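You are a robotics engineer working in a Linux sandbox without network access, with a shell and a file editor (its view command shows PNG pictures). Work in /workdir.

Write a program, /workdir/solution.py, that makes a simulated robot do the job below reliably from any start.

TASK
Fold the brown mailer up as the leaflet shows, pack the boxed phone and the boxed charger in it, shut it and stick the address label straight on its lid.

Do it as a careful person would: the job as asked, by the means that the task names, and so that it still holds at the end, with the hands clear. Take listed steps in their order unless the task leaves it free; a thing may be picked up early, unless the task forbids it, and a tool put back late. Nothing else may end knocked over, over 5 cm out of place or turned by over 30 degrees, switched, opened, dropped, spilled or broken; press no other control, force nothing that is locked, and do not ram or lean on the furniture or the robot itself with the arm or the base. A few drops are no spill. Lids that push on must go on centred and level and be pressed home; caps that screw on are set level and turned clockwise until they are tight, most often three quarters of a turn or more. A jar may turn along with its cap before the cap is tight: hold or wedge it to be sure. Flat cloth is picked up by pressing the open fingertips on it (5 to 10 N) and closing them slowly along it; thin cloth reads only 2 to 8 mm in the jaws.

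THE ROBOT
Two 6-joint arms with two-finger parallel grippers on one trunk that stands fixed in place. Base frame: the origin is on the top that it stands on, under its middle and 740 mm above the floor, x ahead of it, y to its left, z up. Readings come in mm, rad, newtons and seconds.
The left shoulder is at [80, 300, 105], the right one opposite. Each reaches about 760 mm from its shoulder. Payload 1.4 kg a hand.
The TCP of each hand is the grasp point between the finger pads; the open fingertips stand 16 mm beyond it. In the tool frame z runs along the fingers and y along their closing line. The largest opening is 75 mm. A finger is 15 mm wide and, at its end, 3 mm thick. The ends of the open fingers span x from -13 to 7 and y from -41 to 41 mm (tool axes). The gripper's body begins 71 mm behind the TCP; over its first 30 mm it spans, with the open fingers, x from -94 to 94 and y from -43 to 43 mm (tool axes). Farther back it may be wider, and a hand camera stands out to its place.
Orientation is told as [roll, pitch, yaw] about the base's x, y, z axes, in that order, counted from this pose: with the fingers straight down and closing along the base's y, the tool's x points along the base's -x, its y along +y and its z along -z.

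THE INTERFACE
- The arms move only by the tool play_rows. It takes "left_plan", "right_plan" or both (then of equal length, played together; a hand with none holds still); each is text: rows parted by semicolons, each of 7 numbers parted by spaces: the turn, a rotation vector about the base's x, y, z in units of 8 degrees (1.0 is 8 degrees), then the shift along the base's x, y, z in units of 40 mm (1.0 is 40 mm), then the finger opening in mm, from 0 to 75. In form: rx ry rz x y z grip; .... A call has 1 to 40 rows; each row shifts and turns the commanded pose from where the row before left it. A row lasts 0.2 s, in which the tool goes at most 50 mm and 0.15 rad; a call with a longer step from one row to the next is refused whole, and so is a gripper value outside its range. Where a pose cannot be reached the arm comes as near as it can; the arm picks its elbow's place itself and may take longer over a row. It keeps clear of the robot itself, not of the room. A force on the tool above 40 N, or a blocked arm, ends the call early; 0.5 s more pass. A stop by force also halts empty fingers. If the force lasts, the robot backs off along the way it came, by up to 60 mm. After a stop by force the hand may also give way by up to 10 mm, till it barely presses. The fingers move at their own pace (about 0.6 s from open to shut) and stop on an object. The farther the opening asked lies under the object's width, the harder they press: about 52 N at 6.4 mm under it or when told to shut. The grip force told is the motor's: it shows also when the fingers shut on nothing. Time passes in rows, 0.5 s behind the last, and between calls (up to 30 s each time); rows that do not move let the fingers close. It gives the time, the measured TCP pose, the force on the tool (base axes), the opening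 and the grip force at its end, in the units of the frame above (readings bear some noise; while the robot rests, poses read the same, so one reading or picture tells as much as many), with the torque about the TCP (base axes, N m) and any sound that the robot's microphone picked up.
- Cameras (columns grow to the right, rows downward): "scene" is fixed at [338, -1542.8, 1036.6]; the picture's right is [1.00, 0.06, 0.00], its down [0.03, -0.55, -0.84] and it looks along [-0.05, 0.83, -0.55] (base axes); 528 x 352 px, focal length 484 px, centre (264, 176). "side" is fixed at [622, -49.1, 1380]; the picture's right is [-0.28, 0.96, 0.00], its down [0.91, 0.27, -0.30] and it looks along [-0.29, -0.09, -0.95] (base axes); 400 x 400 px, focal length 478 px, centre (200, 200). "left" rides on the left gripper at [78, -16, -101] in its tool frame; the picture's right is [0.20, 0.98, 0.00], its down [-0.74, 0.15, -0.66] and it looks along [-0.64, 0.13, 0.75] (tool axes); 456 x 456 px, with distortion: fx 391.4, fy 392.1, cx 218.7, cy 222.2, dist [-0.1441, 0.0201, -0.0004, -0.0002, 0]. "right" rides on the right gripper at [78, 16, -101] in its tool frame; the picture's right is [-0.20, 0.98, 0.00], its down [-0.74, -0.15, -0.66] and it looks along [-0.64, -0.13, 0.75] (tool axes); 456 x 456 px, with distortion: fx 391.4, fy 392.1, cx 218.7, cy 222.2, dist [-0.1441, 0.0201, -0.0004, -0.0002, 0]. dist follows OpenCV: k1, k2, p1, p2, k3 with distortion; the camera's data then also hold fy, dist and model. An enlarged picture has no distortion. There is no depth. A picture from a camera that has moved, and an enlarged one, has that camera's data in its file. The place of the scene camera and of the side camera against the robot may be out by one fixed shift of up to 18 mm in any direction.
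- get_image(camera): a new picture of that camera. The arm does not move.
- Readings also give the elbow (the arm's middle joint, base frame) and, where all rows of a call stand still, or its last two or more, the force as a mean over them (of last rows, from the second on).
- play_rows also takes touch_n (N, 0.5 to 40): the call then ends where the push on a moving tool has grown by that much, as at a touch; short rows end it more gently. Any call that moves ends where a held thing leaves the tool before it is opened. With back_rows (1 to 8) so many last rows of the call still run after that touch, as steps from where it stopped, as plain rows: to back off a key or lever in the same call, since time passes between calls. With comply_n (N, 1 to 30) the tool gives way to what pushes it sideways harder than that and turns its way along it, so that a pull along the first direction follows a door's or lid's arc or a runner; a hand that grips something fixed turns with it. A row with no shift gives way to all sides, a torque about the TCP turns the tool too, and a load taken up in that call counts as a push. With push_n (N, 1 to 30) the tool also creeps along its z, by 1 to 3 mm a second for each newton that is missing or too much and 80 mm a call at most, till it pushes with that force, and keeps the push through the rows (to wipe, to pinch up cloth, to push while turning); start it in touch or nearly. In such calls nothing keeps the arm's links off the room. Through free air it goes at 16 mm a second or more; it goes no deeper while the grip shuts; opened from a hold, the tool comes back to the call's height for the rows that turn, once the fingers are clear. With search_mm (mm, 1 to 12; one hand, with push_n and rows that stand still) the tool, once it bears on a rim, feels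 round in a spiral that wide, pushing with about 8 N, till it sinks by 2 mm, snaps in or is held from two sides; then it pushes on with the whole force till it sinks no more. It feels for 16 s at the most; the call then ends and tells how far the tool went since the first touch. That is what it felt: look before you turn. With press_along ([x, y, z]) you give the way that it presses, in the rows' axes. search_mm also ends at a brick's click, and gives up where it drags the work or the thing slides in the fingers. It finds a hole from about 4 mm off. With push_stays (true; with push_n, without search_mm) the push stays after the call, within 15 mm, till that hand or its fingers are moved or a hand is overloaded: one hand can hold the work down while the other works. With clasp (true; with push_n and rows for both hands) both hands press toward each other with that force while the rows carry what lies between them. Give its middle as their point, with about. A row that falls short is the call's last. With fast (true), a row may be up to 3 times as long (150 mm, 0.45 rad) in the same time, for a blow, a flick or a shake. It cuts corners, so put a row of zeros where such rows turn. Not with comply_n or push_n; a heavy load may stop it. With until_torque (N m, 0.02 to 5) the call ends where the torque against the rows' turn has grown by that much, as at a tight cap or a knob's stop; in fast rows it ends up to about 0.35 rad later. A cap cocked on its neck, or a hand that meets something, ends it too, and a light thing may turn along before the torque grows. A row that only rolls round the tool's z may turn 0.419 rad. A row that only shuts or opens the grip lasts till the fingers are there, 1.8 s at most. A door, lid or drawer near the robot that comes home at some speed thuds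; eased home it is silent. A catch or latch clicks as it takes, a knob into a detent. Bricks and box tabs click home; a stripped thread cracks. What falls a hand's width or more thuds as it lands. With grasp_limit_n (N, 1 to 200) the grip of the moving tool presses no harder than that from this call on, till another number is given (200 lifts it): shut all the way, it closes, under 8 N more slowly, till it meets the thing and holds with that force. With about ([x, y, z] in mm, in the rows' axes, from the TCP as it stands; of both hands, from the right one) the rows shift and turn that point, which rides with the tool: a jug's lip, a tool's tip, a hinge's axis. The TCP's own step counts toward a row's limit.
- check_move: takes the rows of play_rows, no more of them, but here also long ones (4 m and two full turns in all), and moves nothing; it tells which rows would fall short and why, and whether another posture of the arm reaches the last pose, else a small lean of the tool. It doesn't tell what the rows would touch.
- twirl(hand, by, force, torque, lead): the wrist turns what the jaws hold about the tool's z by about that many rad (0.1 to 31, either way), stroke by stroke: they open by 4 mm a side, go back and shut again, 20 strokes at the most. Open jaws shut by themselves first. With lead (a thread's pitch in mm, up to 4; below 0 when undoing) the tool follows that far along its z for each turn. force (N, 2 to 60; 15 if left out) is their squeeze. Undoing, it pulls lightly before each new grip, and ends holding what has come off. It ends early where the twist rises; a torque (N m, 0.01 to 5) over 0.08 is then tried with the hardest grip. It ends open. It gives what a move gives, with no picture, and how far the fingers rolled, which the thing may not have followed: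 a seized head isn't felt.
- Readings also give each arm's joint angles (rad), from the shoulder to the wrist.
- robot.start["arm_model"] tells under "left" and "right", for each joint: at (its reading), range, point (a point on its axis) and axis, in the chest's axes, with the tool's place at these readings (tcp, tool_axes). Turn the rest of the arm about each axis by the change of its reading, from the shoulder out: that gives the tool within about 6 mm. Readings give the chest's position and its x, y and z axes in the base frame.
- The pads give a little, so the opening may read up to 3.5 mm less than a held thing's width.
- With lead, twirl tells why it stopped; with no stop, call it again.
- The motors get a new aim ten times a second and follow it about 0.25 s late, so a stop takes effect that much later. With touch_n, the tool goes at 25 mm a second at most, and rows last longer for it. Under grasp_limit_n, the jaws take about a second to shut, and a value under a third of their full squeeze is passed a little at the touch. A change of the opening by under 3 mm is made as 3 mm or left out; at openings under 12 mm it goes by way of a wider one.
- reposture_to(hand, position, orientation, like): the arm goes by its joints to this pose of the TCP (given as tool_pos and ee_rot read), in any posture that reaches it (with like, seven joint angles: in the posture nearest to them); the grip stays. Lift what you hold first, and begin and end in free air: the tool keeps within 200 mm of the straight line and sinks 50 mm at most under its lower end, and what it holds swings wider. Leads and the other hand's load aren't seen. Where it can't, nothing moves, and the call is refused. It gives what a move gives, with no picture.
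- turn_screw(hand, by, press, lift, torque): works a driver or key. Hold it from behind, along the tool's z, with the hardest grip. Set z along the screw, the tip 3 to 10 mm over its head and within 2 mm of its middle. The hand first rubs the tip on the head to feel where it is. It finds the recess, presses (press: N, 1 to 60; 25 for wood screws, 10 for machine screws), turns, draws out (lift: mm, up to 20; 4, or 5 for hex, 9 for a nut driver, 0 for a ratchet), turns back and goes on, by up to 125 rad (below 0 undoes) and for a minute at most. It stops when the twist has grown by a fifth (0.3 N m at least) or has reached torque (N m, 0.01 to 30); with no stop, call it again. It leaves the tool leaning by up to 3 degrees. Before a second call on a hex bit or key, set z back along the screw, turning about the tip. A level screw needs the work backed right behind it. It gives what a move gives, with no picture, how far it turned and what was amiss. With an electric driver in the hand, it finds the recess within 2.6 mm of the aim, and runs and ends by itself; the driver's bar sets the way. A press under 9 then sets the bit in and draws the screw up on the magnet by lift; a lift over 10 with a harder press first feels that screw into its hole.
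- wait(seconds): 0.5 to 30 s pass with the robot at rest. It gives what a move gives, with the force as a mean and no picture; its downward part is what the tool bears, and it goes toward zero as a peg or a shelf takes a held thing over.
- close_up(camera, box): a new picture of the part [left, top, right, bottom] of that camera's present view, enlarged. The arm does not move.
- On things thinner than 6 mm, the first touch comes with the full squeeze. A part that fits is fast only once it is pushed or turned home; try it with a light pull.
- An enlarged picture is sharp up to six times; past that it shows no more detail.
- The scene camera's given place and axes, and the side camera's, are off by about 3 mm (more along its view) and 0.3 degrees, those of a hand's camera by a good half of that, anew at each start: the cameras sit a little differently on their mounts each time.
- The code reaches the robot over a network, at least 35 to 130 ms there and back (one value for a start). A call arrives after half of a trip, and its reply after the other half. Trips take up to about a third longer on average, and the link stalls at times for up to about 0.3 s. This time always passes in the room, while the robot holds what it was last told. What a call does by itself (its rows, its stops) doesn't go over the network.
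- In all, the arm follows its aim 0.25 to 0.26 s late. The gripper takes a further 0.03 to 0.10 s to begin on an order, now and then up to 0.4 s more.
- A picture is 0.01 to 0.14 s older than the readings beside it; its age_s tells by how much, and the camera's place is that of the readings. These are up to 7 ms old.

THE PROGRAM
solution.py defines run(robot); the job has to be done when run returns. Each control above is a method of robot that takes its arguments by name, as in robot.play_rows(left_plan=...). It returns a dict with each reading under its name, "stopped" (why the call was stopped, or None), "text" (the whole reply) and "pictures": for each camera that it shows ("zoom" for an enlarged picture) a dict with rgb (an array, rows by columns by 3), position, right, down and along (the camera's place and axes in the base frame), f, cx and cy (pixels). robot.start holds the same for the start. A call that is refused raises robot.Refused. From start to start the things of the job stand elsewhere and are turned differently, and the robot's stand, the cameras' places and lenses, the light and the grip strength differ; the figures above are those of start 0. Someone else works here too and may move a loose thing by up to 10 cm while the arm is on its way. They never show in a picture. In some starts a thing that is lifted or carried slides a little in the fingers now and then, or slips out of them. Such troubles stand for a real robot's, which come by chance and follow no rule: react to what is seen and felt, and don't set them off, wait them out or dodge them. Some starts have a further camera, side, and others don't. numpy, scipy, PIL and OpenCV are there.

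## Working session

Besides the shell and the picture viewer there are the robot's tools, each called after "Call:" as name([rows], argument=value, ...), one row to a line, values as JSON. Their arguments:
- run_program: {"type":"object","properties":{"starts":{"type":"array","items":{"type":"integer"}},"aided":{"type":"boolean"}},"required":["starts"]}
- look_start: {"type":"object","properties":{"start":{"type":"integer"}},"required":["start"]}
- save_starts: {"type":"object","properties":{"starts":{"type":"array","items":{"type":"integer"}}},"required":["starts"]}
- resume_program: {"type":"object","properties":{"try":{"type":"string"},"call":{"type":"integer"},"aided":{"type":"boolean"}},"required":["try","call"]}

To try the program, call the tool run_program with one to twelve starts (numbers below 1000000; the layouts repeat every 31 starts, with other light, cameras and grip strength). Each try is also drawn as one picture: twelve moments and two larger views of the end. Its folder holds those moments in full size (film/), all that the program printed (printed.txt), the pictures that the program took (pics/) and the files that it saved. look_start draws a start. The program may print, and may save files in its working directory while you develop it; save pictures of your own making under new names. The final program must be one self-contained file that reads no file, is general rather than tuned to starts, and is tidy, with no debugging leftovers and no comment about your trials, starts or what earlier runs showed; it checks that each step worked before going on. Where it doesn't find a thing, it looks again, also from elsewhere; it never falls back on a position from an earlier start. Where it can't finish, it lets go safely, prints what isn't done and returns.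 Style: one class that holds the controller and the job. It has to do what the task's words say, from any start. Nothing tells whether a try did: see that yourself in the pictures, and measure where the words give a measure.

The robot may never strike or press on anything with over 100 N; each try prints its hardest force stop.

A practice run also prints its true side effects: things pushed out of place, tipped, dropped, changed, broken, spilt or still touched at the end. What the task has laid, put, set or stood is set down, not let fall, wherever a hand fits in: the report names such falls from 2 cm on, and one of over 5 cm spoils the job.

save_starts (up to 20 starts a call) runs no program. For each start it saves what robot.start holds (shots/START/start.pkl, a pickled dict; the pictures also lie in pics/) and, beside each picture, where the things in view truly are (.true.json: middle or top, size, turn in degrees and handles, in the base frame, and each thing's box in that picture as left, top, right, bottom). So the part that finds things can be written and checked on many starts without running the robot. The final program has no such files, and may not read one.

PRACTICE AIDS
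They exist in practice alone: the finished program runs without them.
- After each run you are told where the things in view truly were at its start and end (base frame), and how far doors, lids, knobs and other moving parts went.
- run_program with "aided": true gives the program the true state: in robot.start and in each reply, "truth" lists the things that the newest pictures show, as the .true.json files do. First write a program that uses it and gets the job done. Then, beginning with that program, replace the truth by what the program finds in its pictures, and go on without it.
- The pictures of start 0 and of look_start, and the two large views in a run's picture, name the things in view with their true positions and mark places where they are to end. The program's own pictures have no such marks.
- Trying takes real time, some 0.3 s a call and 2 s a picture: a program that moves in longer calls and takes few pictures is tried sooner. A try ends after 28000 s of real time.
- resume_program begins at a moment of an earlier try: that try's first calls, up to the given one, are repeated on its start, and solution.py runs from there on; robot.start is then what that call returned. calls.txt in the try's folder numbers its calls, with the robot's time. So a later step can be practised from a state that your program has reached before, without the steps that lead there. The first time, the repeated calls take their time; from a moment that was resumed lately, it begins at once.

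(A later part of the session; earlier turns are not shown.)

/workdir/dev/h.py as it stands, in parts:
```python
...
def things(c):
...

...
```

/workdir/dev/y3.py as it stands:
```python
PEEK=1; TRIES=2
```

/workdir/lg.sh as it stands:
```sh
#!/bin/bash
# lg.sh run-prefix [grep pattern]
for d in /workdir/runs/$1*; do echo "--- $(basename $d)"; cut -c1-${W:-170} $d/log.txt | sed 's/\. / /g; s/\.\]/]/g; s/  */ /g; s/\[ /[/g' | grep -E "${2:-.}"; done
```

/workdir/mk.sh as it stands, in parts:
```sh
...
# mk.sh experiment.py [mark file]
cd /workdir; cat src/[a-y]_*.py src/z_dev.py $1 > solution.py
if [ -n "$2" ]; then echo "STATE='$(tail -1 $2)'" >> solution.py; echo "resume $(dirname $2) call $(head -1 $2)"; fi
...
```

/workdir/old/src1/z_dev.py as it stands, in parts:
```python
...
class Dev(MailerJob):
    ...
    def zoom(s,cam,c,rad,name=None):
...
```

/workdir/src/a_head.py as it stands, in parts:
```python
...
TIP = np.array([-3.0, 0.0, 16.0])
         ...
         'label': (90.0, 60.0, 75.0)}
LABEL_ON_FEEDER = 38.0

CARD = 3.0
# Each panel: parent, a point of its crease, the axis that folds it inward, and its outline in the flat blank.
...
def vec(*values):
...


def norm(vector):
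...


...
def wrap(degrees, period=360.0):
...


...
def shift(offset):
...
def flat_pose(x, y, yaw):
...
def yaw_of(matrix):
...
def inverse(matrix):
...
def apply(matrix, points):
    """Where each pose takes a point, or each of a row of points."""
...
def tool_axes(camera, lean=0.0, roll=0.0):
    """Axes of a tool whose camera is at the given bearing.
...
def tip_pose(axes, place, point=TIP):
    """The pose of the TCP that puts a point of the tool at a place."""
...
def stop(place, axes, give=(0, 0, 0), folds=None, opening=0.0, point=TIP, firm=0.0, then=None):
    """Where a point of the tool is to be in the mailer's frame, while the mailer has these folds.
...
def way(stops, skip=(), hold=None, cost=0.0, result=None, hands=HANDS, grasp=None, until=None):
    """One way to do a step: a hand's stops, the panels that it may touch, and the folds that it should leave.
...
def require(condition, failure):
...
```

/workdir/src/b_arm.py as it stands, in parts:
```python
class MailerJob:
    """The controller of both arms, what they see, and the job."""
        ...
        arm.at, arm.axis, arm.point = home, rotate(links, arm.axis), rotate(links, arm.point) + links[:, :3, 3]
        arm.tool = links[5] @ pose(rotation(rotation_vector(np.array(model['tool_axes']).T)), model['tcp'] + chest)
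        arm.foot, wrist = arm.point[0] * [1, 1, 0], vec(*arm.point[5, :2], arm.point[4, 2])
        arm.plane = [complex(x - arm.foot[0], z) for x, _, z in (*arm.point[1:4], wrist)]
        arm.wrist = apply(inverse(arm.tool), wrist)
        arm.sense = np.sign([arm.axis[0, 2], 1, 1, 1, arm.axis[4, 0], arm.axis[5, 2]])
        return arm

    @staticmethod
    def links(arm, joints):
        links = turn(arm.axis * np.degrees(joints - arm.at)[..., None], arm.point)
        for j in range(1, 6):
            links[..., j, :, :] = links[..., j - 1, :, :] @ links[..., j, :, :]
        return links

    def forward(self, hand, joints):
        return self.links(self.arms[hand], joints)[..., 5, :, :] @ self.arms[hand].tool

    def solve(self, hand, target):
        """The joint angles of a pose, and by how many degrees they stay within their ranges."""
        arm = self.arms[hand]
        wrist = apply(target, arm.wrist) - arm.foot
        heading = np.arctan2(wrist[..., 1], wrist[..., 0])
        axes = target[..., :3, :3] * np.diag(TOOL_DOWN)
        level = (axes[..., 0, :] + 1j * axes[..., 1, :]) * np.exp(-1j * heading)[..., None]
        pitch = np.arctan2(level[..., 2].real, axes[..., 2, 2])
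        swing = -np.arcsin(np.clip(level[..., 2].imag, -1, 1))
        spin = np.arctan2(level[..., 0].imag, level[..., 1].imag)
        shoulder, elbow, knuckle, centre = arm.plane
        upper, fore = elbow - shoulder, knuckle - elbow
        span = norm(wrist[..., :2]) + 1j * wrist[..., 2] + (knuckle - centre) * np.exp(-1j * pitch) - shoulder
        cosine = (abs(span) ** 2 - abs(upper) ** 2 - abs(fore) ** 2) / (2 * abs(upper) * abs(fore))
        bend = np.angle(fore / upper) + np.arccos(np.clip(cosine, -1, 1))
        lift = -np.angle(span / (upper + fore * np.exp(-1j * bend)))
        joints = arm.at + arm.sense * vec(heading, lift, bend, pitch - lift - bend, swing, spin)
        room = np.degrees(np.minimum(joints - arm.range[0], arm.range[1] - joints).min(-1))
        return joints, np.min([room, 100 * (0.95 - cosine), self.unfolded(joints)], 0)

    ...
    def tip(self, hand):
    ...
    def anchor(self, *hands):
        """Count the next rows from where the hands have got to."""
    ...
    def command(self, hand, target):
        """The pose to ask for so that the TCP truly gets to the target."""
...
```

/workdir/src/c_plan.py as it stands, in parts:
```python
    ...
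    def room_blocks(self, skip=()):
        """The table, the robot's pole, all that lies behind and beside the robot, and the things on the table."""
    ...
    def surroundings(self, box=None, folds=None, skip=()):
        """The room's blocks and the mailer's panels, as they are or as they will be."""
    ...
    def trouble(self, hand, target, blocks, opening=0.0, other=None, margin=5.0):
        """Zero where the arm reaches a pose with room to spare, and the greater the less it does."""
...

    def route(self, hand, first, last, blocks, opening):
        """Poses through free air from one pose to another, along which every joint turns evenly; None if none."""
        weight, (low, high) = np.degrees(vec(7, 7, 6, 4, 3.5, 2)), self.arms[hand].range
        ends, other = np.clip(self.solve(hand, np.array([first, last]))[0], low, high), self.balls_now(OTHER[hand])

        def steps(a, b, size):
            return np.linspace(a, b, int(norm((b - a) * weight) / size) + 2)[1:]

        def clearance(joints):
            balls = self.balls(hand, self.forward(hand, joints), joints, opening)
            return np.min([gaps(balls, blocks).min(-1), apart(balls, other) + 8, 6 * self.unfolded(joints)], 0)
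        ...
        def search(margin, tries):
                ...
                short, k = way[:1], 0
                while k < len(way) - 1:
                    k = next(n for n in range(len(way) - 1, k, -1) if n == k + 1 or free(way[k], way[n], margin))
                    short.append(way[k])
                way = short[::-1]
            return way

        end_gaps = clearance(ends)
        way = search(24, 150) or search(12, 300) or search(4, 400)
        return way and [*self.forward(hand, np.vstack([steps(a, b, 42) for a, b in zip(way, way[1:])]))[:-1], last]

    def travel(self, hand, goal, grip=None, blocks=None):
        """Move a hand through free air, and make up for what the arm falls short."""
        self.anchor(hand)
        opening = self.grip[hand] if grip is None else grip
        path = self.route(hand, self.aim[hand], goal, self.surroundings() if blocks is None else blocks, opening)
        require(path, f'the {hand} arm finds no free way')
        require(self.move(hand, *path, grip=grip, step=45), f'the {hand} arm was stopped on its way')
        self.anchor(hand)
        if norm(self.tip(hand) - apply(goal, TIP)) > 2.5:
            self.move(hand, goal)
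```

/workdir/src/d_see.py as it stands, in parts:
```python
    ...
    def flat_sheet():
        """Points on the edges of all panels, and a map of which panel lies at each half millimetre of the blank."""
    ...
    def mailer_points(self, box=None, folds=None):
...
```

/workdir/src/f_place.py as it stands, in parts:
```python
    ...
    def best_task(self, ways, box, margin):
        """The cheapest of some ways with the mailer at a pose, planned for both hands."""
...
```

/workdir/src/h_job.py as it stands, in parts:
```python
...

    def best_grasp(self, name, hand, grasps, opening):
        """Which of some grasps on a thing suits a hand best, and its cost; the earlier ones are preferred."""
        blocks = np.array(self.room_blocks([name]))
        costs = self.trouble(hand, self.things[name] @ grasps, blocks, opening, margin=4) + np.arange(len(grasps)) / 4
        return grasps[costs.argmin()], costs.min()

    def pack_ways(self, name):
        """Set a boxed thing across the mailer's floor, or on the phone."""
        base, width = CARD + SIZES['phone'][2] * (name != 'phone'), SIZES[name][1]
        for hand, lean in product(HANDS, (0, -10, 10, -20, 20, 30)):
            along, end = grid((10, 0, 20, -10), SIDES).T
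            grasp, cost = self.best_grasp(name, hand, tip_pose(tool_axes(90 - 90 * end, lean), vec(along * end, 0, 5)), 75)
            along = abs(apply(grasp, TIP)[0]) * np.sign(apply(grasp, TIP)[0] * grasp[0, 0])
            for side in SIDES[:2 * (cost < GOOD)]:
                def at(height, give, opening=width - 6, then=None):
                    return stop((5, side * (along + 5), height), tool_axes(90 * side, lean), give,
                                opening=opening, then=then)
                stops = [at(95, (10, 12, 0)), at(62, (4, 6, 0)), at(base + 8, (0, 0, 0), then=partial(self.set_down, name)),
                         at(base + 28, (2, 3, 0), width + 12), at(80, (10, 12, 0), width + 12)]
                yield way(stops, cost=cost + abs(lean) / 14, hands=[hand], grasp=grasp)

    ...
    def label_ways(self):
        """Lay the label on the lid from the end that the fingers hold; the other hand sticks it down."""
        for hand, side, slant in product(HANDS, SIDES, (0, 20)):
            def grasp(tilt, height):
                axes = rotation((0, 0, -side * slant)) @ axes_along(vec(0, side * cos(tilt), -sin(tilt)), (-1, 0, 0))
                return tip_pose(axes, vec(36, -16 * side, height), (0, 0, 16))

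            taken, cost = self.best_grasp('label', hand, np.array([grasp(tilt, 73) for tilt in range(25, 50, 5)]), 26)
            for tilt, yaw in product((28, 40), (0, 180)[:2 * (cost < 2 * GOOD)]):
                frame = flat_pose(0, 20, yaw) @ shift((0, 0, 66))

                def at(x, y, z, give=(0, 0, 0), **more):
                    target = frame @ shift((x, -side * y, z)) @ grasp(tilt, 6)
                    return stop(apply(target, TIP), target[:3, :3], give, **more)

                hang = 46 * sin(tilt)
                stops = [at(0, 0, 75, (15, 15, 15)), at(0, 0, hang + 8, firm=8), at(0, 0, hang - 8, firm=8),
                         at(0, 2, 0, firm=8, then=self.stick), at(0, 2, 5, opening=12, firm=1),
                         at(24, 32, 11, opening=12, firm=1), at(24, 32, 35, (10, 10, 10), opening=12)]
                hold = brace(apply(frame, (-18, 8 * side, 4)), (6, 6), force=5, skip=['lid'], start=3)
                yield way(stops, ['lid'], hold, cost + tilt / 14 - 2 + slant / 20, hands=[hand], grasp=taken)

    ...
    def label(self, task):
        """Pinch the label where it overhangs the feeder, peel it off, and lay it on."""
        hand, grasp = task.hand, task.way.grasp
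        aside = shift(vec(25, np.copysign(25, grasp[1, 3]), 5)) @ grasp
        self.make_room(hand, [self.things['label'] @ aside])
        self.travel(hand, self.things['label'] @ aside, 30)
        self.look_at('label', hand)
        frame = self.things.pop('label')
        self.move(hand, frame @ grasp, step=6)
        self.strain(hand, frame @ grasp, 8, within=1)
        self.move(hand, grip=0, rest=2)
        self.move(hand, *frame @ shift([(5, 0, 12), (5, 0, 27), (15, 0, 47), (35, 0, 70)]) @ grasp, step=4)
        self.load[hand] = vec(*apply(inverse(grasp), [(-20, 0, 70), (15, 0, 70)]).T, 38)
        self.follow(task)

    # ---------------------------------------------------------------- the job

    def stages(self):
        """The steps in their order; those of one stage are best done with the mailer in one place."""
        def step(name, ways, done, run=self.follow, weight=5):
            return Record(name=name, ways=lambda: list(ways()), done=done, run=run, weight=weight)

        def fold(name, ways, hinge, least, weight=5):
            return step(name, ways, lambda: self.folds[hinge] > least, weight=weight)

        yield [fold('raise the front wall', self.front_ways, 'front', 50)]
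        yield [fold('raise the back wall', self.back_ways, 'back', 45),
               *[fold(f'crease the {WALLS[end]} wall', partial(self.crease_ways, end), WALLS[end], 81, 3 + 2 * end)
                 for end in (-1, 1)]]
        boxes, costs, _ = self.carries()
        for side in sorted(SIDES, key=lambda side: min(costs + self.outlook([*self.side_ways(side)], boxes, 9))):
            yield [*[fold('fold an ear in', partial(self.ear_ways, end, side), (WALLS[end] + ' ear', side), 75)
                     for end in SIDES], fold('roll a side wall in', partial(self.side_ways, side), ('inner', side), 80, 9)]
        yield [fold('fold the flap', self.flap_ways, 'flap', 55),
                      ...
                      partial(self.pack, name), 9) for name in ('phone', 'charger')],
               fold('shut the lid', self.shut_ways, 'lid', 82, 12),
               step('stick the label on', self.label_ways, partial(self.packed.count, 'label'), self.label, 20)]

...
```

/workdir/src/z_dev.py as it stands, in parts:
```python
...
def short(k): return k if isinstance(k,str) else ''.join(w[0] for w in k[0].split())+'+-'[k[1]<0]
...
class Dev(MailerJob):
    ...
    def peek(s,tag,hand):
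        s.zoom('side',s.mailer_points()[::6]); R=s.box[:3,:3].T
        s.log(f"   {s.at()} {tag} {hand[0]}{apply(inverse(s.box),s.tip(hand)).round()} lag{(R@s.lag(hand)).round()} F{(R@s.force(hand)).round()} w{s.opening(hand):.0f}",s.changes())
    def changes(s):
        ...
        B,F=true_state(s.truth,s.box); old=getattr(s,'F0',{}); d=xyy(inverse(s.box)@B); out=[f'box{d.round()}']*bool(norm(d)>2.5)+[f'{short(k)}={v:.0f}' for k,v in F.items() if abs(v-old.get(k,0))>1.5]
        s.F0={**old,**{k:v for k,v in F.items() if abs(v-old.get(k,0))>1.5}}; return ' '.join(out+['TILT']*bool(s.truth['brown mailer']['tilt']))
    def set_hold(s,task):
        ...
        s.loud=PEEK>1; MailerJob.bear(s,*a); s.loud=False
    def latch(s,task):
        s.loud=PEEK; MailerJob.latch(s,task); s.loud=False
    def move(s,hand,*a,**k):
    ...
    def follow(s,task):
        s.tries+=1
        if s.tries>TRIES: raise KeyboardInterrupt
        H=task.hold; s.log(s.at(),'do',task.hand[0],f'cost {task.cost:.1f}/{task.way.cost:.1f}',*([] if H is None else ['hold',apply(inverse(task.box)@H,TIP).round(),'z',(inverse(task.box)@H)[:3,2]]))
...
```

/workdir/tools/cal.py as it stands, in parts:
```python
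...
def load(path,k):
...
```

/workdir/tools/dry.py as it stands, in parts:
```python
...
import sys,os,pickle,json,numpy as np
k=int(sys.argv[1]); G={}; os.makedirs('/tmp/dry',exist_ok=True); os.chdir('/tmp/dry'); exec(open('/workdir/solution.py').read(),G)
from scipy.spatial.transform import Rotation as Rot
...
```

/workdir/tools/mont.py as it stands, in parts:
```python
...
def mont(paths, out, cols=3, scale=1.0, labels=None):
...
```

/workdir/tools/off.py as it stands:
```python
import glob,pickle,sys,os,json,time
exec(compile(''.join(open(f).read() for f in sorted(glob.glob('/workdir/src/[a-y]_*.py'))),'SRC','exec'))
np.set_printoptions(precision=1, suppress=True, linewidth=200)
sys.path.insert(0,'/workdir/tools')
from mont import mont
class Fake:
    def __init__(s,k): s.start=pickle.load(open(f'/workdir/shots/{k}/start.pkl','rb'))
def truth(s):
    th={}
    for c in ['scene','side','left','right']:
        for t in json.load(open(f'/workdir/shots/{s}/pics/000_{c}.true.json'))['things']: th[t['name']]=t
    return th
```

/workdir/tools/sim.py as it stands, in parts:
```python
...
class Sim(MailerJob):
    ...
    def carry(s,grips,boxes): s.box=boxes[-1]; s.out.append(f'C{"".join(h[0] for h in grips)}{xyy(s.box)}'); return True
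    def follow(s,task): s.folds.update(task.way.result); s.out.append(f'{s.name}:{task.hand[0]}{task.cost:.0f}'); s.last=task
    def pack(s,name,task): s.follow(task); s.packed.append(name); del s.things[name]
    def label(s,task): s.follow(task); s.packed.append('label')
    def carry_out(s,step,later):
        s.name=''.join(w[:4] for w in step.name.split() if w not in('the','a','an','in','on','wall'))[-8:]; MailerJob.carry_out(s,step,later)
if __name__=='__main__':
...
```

```bash
cd /workdir && cat > tools/st.py <<'E'
# state(RUN, mark) -> controller offline
exec(open('/workdir/tools/off.py').read())
import zlib,base64
def state(run,mark):
    d=glob.glob(f'/workdir/runs/{run}*')[0]; n,b=open(f'{d}/mark_{mark:02}.txt').read().split('\n')
    c=MailerJob.__new__(MailerJob); c.__dict__.update(pickle.loads(zlib.decompress(base64.b64decode(b)))); c.sheet=c.flat_sheet()
    R=pickle.load(open(d+'/rec.pkl','rb')); c.reading=min(R,key=lambda r:abs(r['n']-int(n)))['r'] if R else None
    return c
E
cat > /tmp/a.py <<'E'
exec(open('/workdir/tools/st.py').read())
c=state('076',19); print({k:v for k,v in c.errors.items() if k[1]=='joints'}); print(np.degrees(c.arms['left'].range))
t=c.best_task(list(c.label_ways()),c.box,5); print(t.hand,t.cost,t.way.cost); g=t.way.grasp; print(g)
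a=shift(vec(25, np.copysign(25, g[1, 3]), 5)) @ g
for P in (g,a):
    q,r=c.solve(t.hand,c.things['label']@P); print(np.degrees(q),r, np.degrees(c.solve(t.hand,c.command(t.hand,c.things['label']@P))[0]))
print([ (w.hands,round(w.cost,1)) for w in c.label_ways()])
E
python3 /tmp/a.py
```

```text
{('left', 'joints'): array([ 0.4, -0.5, -0.4, -0.2,  2.5, -1.3]), ('right', 'joints'): array([-0.4, -0.6,  0.2,  1.4, -1.9, -0.4])}
[[-148.  -88.    2.  -88.    2. -118.]
 [ 173.  118.  175.   88.  178.  118.]]
left 0.0 0.0
[[-1.   0.   0.  36. ]
 [ 0.   0.4 -0.9 30.5]
 [ 0.  -0.9 -0.4 79.8]
 [ 0.   0.   0.   1. ]]
[ -3.6  26.  109.3  80.4  31.4 -40.1] 7.6112986795249 [ -5.1  27.1 108.8  82.2  29.4 -40.4]
[ -6.1  32.5  98.4  88.1  32.9 -43.9] -0.06716282140902943 [ -7.6  33.4  97.9  89.7  30.9 -43.8]
[(['left'], np.float64(4.4)), (['left'], np.float64(4.4)), (['left'], np.float64(5.3)), (['left'], np.float64(5.3)), (['left'], np.float64(0.0)), (['left'], np.float64(0.0)), (['left'], np.float64(0.9)), (['left'], np.float64(0.9)), (['left'], np.float64(4.4)), (['left'], np.float64(4.4)), (['left'], np.float64(5.3)), (['left'], np.float64(5.3)), (['right'], np.float64(0.0)), (['right'], np.float64(0.0)), (['right'], np.float64(0.9)), (['right'], np.float64(0.9)), (['right'], np.float64(4.4)), (['right'], np.float64(4.4)), (['right'], np.float64(5.3)), (['right'], np.float64(5.3))]
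```

```bash
cd /workdir && python3 - <<'E'
p='src/h_job.py'; s=open(p).read()
old=s[s.index("    def best_grasp"):s.index("    def pack_ways")]
new='''    def best_grasp(self, name, hand, grasps, opening, offsets):
        """Which of some grasps on a thing suits a hand best, also when shifted by each offset, and its cost.

        The earlier grasps are preferred.
        """
        poses = self.things[name] @ shift([(0, 0, 0), *offsets])[:, None] @ grasps
        costs = self.trouble(hand, poses, np.array(self.room_blocks([name])), opening, margin=4).max(0)
        costs += np.arange(len(grasps)) / 4
        return grasps[costs.argmin()], costs.min()

'''
s=s.replace(old,new)
s=s.replace("            grasp, cost = self.best_grasp(name, hand, tip_pose(tool_axes(90 - 90 * end, lean), vec(along * end, 0, 5)), 75)\n",
"            grasps = tip_pose(tool_axes(90 - 90 * end, lean), vec(along * end, 0, 5))\n            grasp, cost = self.best_grasp(name, hand, grasps, 75, [(0, 0, 55)])\n")
s=s.replace("            taken, cost = self.best_grasp('label', hand, np.array([grasp(tilt, 73) for tilt in range(25, 50, 5)]), 26)\n",
"            grasps = np.array([grasp(tilt, 73) for tilt in range(25, 50, 5)])\n            taken, cost = self.best_grasp('label', hand, grasps, 26, [(25, -25 * side, 5), PEEL[-1]])\n")
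s=s.replace("shift([(5, 0, 12), (5, 0, 27), (15, 0, 47), (35, 0, 70)]) @ grasp","shift(PEEL) @ grasp")
open(p,'w').write(s)
p='src/a_head.py'; s=open(p).read()
s=s.replace("LABEL_ON_FEEDER = 38.0\n","LABEL_ON_FEEDER = 38.0\nPEEL = [(5, 0, 12), (5, 0, 27), (15, 0, 47), (35, 0, 70)]\n")
open(p,'w').write(s)
p='src/b_arm.py'; s=open(p).read()
s=s.replace("""        room = np.degrees(np.minimum(joints - arm.range[0], arm.range[1] - joints).min(-1))
""","""        low, high = self.limits(hand)
        room = np.degrees(np.minimum(joints - low, high - joints).min(-1))
""")
s=s.replace("""    @staticmethod
    def unfolded""","""    def limits(self, hand):
        return self.arms[hand].range + np.radians(self.errors[hand, 'joints'])

    @staticmethod
    def unfolded""")
open(p,'w').write(s)
p='src/c_plan.py'; s=open(p).read()
s=s.replace("self.arms[hand].range","self.limits(hand)")
open(p,'w').write(s)
p='src/z_dev.py'; s=open(p).read()
s=s.replace("    def latch(s,task):","    def label(s,task):\n        s.loud=PEEK; s.where='label'; MailerJob.label(s,task)\n    def latch(s,task):")
s=s.replace("s.zoom('side',s.mailer_points()[::6]); R","s.zoom('side',s.mailer_points()[::6]) if getattr(s,'where','')!='label' else [s.zoom(k,s.tip(hand)[None],90) for k in ('side','scene')]; R")
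s=s.replace("        s.tries+=1\n","        s.tries+=1; s.loud=False\n")
s=s.replace("        return ' '.join(out+['TILT']","        return ' '.join(out+['TILT']")
s=s.replace("; return ' '.join(out+['TILT']*bool(s.truth['brown mailer']['tilt']))","\n        if getattr(s,'where','')=='label': t=s.truth['address label']; out.append(f\"L{apply(inverse(B),t['centre']).round()} {wrap(t['yaw']-90-yaw_of(B),180):.0f} t{t['tilt']}\")\n        return ' '.join(out+['TILT']*bool(s.truth['brown mailer']['tilt']))")
open(p,'w').write(s)
E
./mk.sh dev/y3.py runs/076_start2/mark_19.txt
```

```text
resume runs/076_start2 call 534
```

Call:
resume_program(try="runs/076_start2", call=534, aided=true)

```text
start 2: the program ran to its end; ended at 1178 s after 54 calls; force stops 0; side effects: none; picture: runs/077_start2/film.png
truly, at the start (base frame, mm): brown mailer middle [251.0, -228.0, 2.0], turned 119.0 degrees; boxed phone middle [312.0, -614.0, 9.0], turned -166.0 degrees; brown mailer inside top [247.0, -230.0, 3.0], turned 119.0 degrees; boxed charger middle [173.0, -538.0, 10.0], turned 15.0 degrees; address label middle [240.0, 167.0, 75.0], turned 74.0 degrees; brown mailer left front ear middle [401.0, -298.0, 2.0], turned to -0.0 degrees (shut 90.0, open 0.0); brown mailer left outer wall middle [319.0, -350.0, 2.0], turned to 0.0 degrees (shut 90.0, open 0.0); brown mailer left wall top middle [336.0, -380.0, 2.0], turned to 0.0 degrees (shut 90.0, open 0.0); brown mailer left inner wall middle [353.0, -410.0, 2.0], turned to 0.0 degrees (shut 90.0, open 0.0); brown mailer front wall middle [336.0, -180.0, 2.0], turned to 0.0 degrees (shut 90.0, open 0.0); brown mailer left back ear middle [232.0, -393.0, 2.0], turned to 0.0 degrees (shut 90.0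, open 0.0); label feeder middle [204.0, 177.0, 38.0], turned 74.0 degrees; brown mailer back wall middle [165.0, -276.0, 2.0], turned to -0.0 degrees (shut 90.0, open 0.0); brown mailer right front ear middle [269.0, -63.0, 2.0], turned to -0.0 degrees (shut 90.0, open 0.0); brown mailer right outer wall middle [182.0, -105.0, 2.0], turned to 0.0 degrees (shut 90.0, open 0.0); brown mailer left lid wing middle [138.0, -429.0, 2.0], turned to 0.0 degrees (shut 90.0, open 0.0)
truly, at the end (base frame, mm): brown mailer middle [307.0, -41.0, 2.0], turned 113.0 degrees; boxed phone middle [312.0, -35.0, 12.0], turned 113.0 degrees; brown mailer inside top [303.0, -43.0, 3.0], turned 113.0 degrees; boxed charger middle [311.0, -32.0, 31.0], turned 113.0 degrees; address label middle [298.0, -26.0, 64.0], turned 113.0 degrees; brown mailer left wall top middle [348.0, -138.0, 65.0], turned to 82.2 degrees (shut 90.0, open 0.0); label feeder middle [204.0, 177.0, 38.0], turned 74.0 degrees; brown mailer left outer wall middle [349.0, -141.0, 33.0], turned to 89.6 degrees (shut 90.0, open 0.0); brown mailer left lid wing middle [344.0, -129.0, 39.0], turned to 94.5 degrees (shut 90.0, open 0.0); brown mailer left inner wall middle [346.0, -135.0, 34.0], turned to 97.0 degrees (shut 90.0, open 0.0); brown mailer right wall top middle [266.0, 56.0, 65.0], turned to 81.6 degrees (shut 90.0, open 0.0); brown mailer right outer wall middle [265.0, 59.0, 33.0], turned to 89.6 degrees (shut 90.0, open 0.0); brown mailer right inner wall middle [268.0, 52.0, 34.0], turned to 97.7 degrees (shut 90.0, open 0.0); brown mailer right lid wing middle [270.0, 45.0, 39.0], turned to 97.7 degrees (shut 90.0, open 0.0); brown mailer lid middle [306.0, -41.0, 62.0], turned to 91.5 degrees (shut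 90.0, open 0.0); brown mailer right back ear middle [233.0, 42.0, 31.0], turned to 89.6 degrees (shut 90.0, open 0.0)
truly, parts that move: brown mailer left front ear turns from 90 (shut) to 0 (open) degrees: -0 at the start, -0 to -0 on the way, -0 at the end; brown mailer left outer wall turns from 90 (shut) to 0 (open) degrees: 0 at the start, 0 to 89.6 on the way, 89.6 at the end; brown mailer left wall top turns from 90 (shut) to 0 (open) degrees: 0 at the start, 0 to 82.2 on the way, 82.2 at the end; brown mailer left inner wall turns from 90 (shut) to 0 (open) degrees: 0 at the start, 0 to 97.1 on the way, 97 at the end; brown mailer front wall turns from 90 (shut) to 0 (open) degrees: 0 at the start, 0 to 89.6 on the way, 89.6 at the end; brown mailer left back ear turns from 90 (shut) to 0 (open) degrees: 0 at the start, 0 to 0 on the way, 0 at the end; brown mailer back wall turns from 90 (shut) to 0 (open) degrees: -0 at the start, -0 to 91.2 on the way, 90.5 at the end; brown mailer right front ear turns from 90 (shut) to 0 (open) degrees: -0 at the start, -0 to 89.6 on the way, 89.6 at the end
```

```bash
cd /workdir && ./lg.sh 077; ls runs/077_start2 runs/077_start2/film
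```

```text
--- 077_start2
== 19 stick the label on #535 1125s
 #538 1131s mv r[44 144 80] lag[-0 2 -2] F[1 1 1] w30 L[20 218 75] -39 t0
 #541 1132s mv r[43 146 78] lag[0 -1 0] F[0 0 2] w30 L[20 218 75] -39 t0
 at label [0 0 0]
 #545 1134s mv r[40 182 76] lag[-1 -1 -3] F[-3 -2 2] w30 L[20 218 75] -39 t0
 #548 1135s mv r[41 182 76] lag[-1 -2 -5] F[0 0 2] w30 L[20 218 75] -39 t0
 #551 1136s mv r[41 181 76] lag[-2 -2 -8] F[1 0 4] w30 L[20 218 75] -39 t0
 #554 1137s mv r[40 181 76] lag[-3 -2 -11] F[0 -2 5] w30 L[20 218 75] -39 t0
 #557 1139s mv r[40 182 78] lag[-2 -3 -12] F[-3 -4 5] w0 L[20 219 79] -39 t0
 #560 1144s mv r[69 159 142] lag[-2 -1 1] F[-1 0 -2] w0 L[46 195 130] -38 t30
#560 1144s do r cost 0.1/0.0 hold [-24 34 70] z [0 0 -1]
 #564 1151s s1 r[39 4 102] lag[-0 0 -0] F[-0 0 2] w0 L[-1 16 90] 1 t33
 #567 1153s s2 r[39 4 86] lag[-1 -0 -1] F[-1 0 0] w0 L[-1 18 79] 1 t27
 #574 1162s s3 r[38 2 72] lag[0 -0 -1] F[-1 0 1] w0 L[-3 19 71] 1 t9
 #577 1164s s4 r[38 2 75] lag[1 -0 1] F[-2 0 -1] w12 L[-3 18 72] -0 t8
 #581 1167s s5 r[63 -27 85] lag[-0 -1 -3] F[2 -2 1] w12 L[-2 17 65] -0 t3
 T#588 1177s [307 -41 23] 
end #588 1177s real 73 cpu 3
runs/077_start2:
calls.txt
film
film.png
log.txt
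mark_19.txt
pics
printed.txt
rec.pkl
solution.py

runs/077_start2/film:
00_1023s.png
01_1023s.png
02_1077s.png
03_1077s.png
04_1077s.png
05_1077s.png
06_1134s.png
07_1134s.png
08_1134s.png
09_1134s.png
10_1178s.png
11_1178s.png
```

View /workdir/runs/077_start2/film.png

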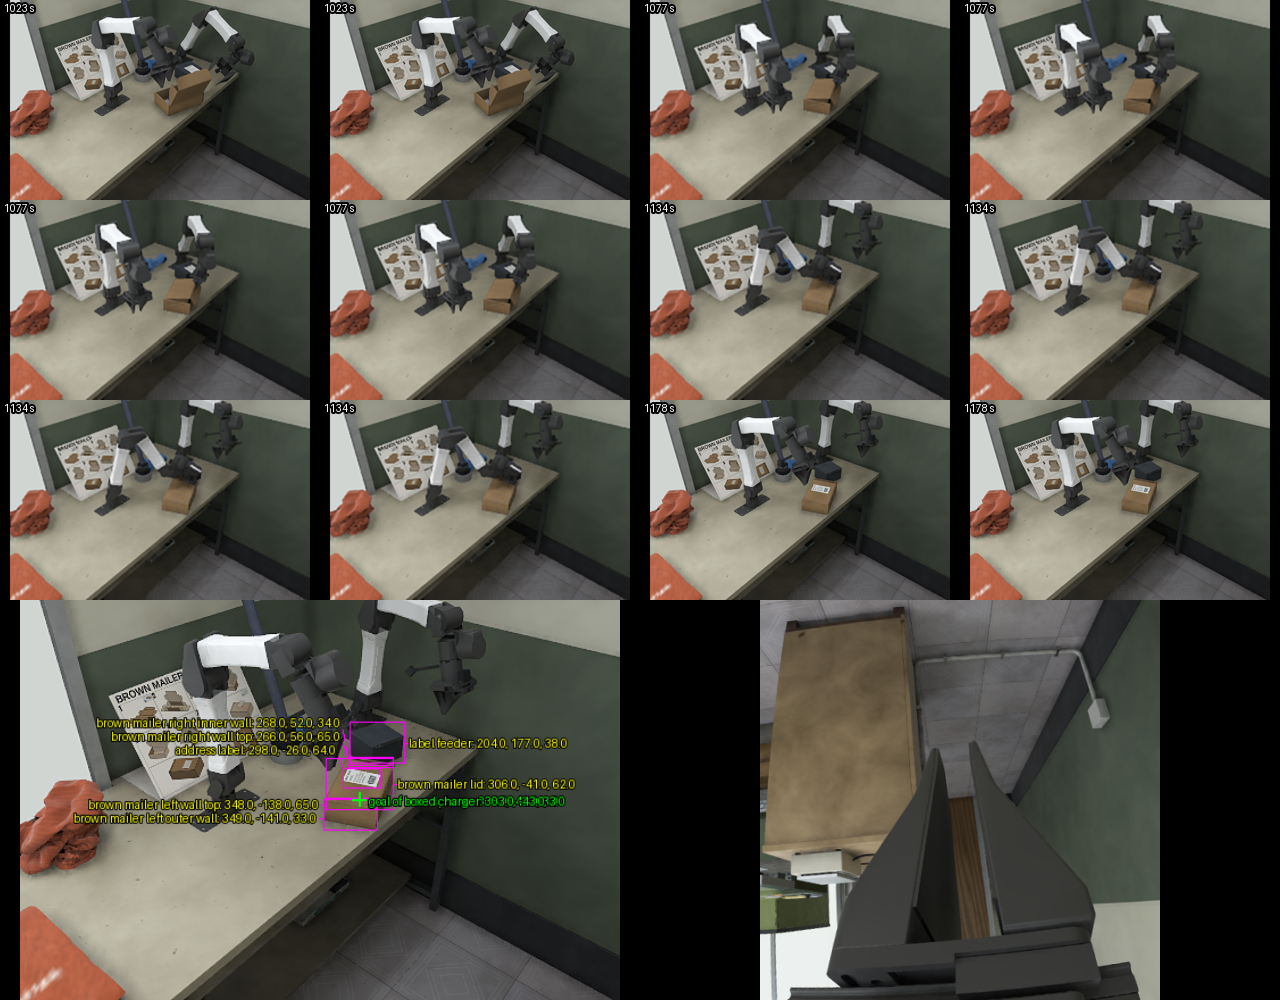

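```bash
cd /workdir && python3 - <<'E'
import pickle,cv2,sys
sys.path.insert(0,'tools'); from mont import mont
R=pickle.load(open('runs/077_start2/rec.pkl','rb'))
print(R[-1]['truth']['address label']); print([(r['n'],r['cam']) for r in R])
pick=[R[k] for k in (5,6,9,10,16,18,-6,-5,-3,-2,-1)]
mont([cv2.resize(i,None,fx=330/i.shape[0],fy=330/i.shape[0],interpolation=cv2.INTER_AREA) for i in [cv2.imdecode(r['pic']['rgb'],1) for r in pick]],'view/a.png',4,1.0,[f"{r['n']}" for r in pick])
E
```

```text
{'name': 'address label', 'centre': [298.0, -26.0, 64.0], 'size': [60.0, 90.0, 0.0], 'yaw': 113.0, 'tilt': 2, 'foot_top_z': [62.0, 66.0], 'at': 588}
[(537, 'side'), (538, 'scene'), (540, 'side'), (541, 'scene'), (542, 'right'), (544, 'side'), (545, 'scene'), (547, 'side'), (548, 'scene'), (550, 'side'), (551, 'scene'), (553, 'side'), (554, 'scene'), (556, 'side'), (557, 'scene'), (559, 'side'), (560, 'scene'), (563, 'side'), (564, 'scene'), (566, 'side'), (567, 'scene'), (573, 'side'), (574, 'scene'), (576, 'side'), (577, 'scene'), (580, 'side'), (581, 'scene'), (587, 'side'), (588, 'scene')]
```

View /workdir/view/a.png

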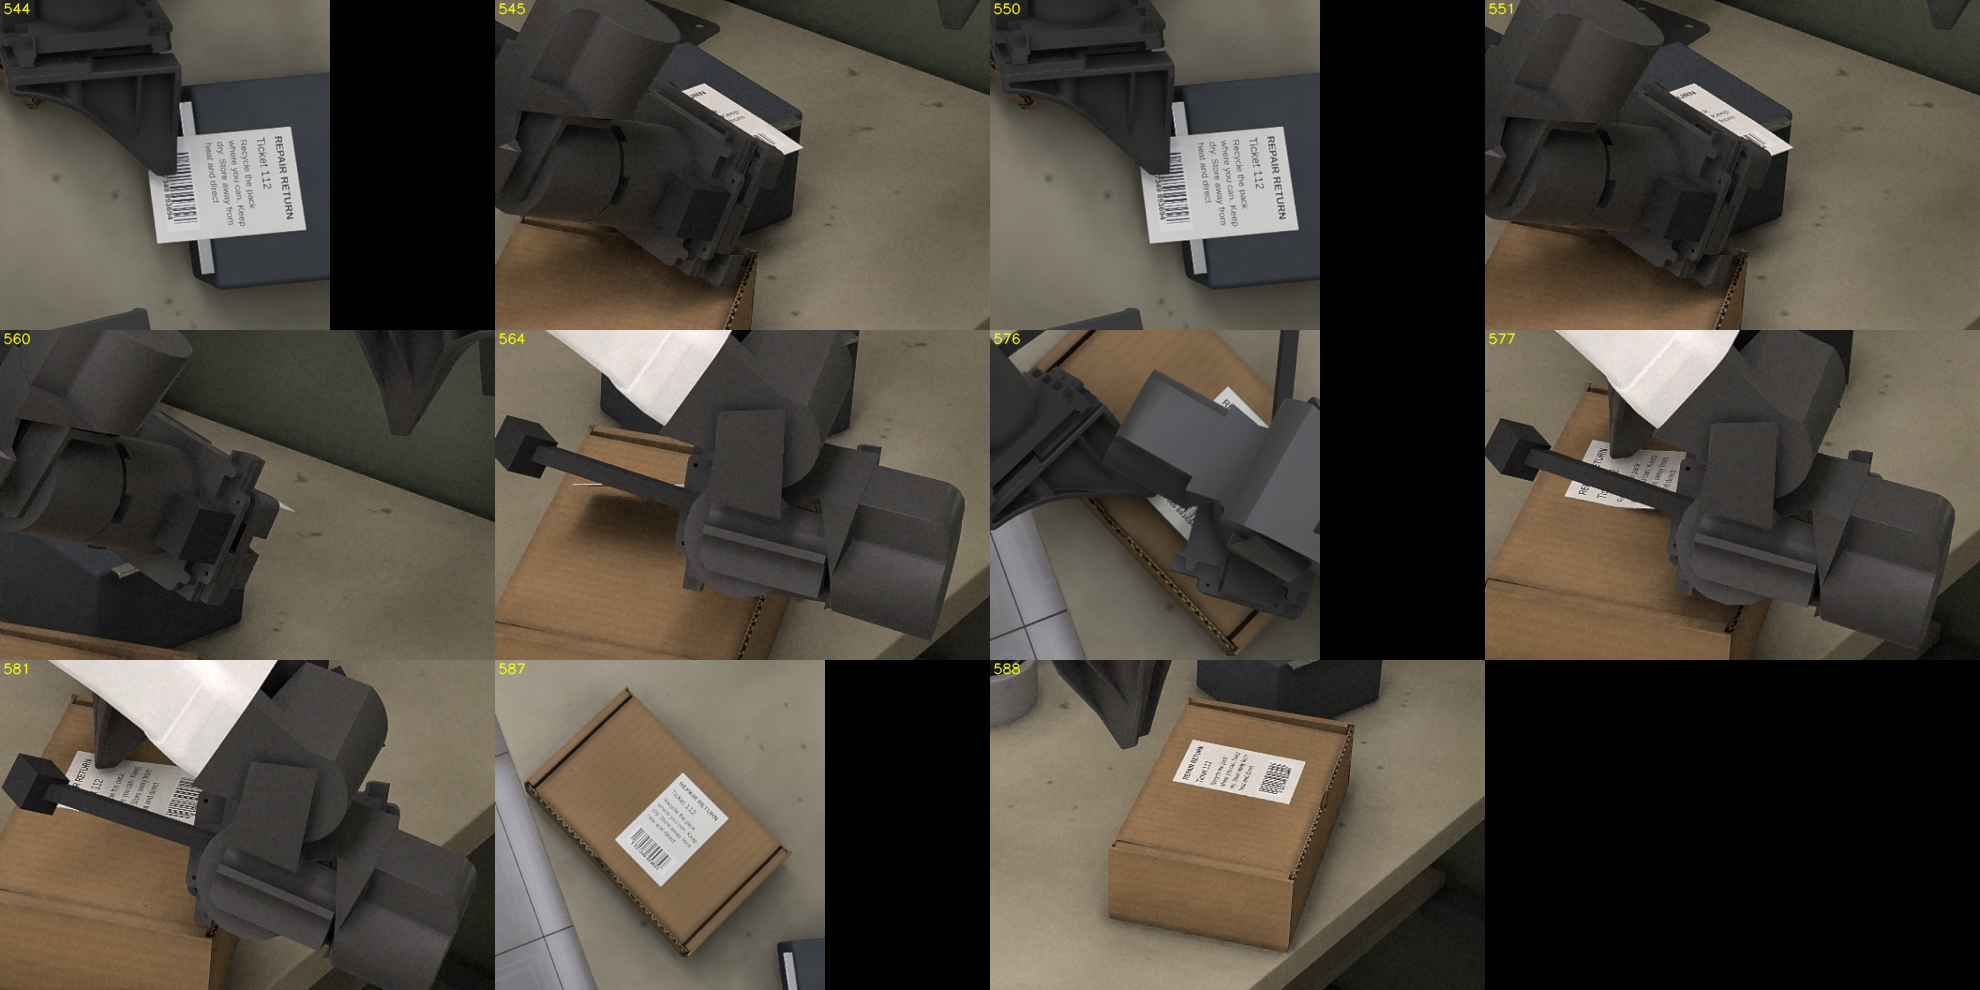

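```bash
cd /workdir && python3 - <<'E'
p='src/c_plan.py'; s=open(p).read()
old=s[s.index("    def travel("):]
new='''    def travel(self, hand, goal, grip=None, blocks=None):
        """Move a hand through free air as near to a goal as it reaches, and make up for what the arm falls short."""
        (joints, room), (low, high) = self.solve(hand, goal), self.limits(hand)
        if room < 1:
            goal = self.forward(hand, np.clip(joints, low + 0.03, high - 0.03))
        blocks = self.surroundings() if blocks is None else blocks
        for attempt in range(3):
            self.anchor(hand)
            path = self.route(hand, self.aim[hand], goal, blocks, self.grip[hand] if grip is None else grip, attempt > 0)
            require(path, f'the {hand} arm finds no free way')
            if self.move(hand, *path, grip=grip, step=45):
                self.anchor(hand)
                return norm(self.tip(hand) - apply(goal, TIP)) < 2.5 or self.move(hand, goal)
        raise RuntimeError(f'the {hand} arm was stopped on its way')
'''
s=s.replace(old,new)
s=s.replace("def route(self, hand, first, last, blocks, opening):","def route(self, hand, first, last, blocks, opening, wary):")
s=s.replace("way = search(24, 150) or","way = wary and search(45, 300) or search(24, 150) or")
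open(p,'w').write(s)
p='src/h_job.py'; s=open(p).read()
s=s.replace('''    # ---------------------------------------------------------------- the job
''','''    def rub_ways(self):
        """Press the label down from end to end."""
        for camera, lean in product(range(0, 360, 90), (0, 20)):
            stops = [stop((x, LABEL_ASIDE, z), tool_axes(camera, lean), (0, 10, 25), opening=30 * (camera % 180 == 0))
                     for x in range(-36, 37, 18) for z in (76, 59, 76)]
            stops[-1].then = lambda task: self.packed.append('rubbed')
            yield way([stop(stops[0].place + (0, 0, 30), stops[0].axes, (10, 10, 25)), *stops], ['lid'],
                      cost=lean / 10 + camera % 180 / 45)

    # ---------------------------------------------------------------- the job
''')
s=s.replace("flat_pose(0, 20, yaw)","flat_pose(0, LABEL_ASIDE, yaw)")
s=s.replace("self.label, 20)]","self.label, 20),\n               step('press the label down', self.rub_ways, partial(self.packed.count, 'rubbed'), weight=0)]")
open(p,'w').write(s)
p='src/a_head.py'; s=open(p).read()
s=s.replace("LABEL_ON_FEEDER = 38.0\n","LABEL_ON_FEEDER, LABEL_ASIDE = 38.0, 20.0\n")
open(p,'w').write(s)
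p='src/z_dev.py'; s=open(p).read()
s=s.replace("s.loud=PEEK; s.where='label'; MailerJob.label(s,task)","s.loud=PEEK>1; s.where='label'; MailerJob.label(s,task); s.peek('label',task.hand); s.where=''")
s=s.replace("s.loud=PEEK; MailerJob.latch","s.loud=PEEK>1; MailerJob.latch")
open(p,'w').write(s)
E
echo "PEEK=0; TRIES=3" > dev/y3.py; ./mk.sh dev/y3.py; export OMP_NUM_THREADS=1; (python3 tools/dry.py 3 | grep -v "^  " | cut -c1-120 | tail -22) & python3 tools/dry.py 5 | grep -v "^  " | cut -c1-120| tail -12; wait
```

```text
#245 710s do r cost 0.0/0.0
== 15 pack the charger #251 730s
#256 741s do r cost 0.0/0.0
== 16 shut the lid #263 762s
#263 762s do r cost 5.1/1.2 hold [-70.  -0.  36.] z [ 0.6  0.  -0.8]
#268 789s do r cost 5.1/1.2 hold [-70.  -0.  36.] z [ 0.6  0.  -0.8]
== 17 stick the label on #283 823s
#289 841s do r cost 0.3/0.0 hold [-18.  28.  70.] z [ 0.2 -0.1 -1. ]
== 18 press the label down #304 867s
#304 867s do r cost 0.0/0.0
end #308 889s real 55 cpu 55

== 9 fold an ear in #157 455s
#157 455s do r cost 2.3/0.0 hold [ 10. -40.   7.] z [-0.1  0.2 -1. ]
== 10 roll a side wall in #168 497s
#168 497s do r cost 6.4/0.0 hold [ 10. -55.   7.] z [-0.2 -0.1 -1. ]
== 11 fold the flap #201 571s
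#201 571s do l cost 1.2/1.0 hold [20. 70.  7.] z [ 0.  0. -1.]
== 12 fold a wing #211 612s
#211 612s carry r[ 65. -25.  36.] to [ 255. -332.   -3.]
#219 639s carry r[ 65. -55.  36.] to [ 255. -302.   -3.]
#226 659s carry r[ 65. -55.  36.] to [ 255. -332.   -3.]
#233 678s carry r[ 65. -55.  36.] to [ 255. -302.   -3.]
#240 698s carry r[ 65. -55.  36.] to [ 255. -332.   -3.]
EXC RuntimeError('the arms find no way to do it') exp:1698>work:1580>carry_out:1696>carry_out:1570>require:312
end #247 717s real 59 cpu 59
 [ 0.6  0.  -0.8]
#268 789s do r cost 5.1/1.2 hold [-70.  -0.  36.] z [ 0.6  0.  -0.8]
== 17 stick the label on #283 823s
#289 841s do r cost 0.3/0.0 hold [-18.  28.  70.] z [ 0.2 -0.1 -1. ]
== 18 press the label down #304 867s
#304 867s do r cost 0.0/0.0
end #308 889s real 55 cpu 55
```

```bash
cd /workdir && sed -i "s#os.makedirs('/tmp/dry',exist_ok=True); os.chdir('/tmp/dry')#os.makedirs(f'/tmp/dry{k}',exist_ok=True); os.chdir(f'/tmp/dry{k}')#" tools/dry.py; sed -i "s/    def follow(s,task): s.folds.update(task.way.result);/    def follow(s,task):\n        if s.name.endswith('down'): s.packed.append('rubbed')\n        s.folds.update(task.way.result);/" tools/sim.py; export OMP_NUM_THREADS=1; (nice python3 tools/sim.py $(seq 0 30) > /tmp/sall.txt 2>&1 &)
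```

```text
(no output)
```

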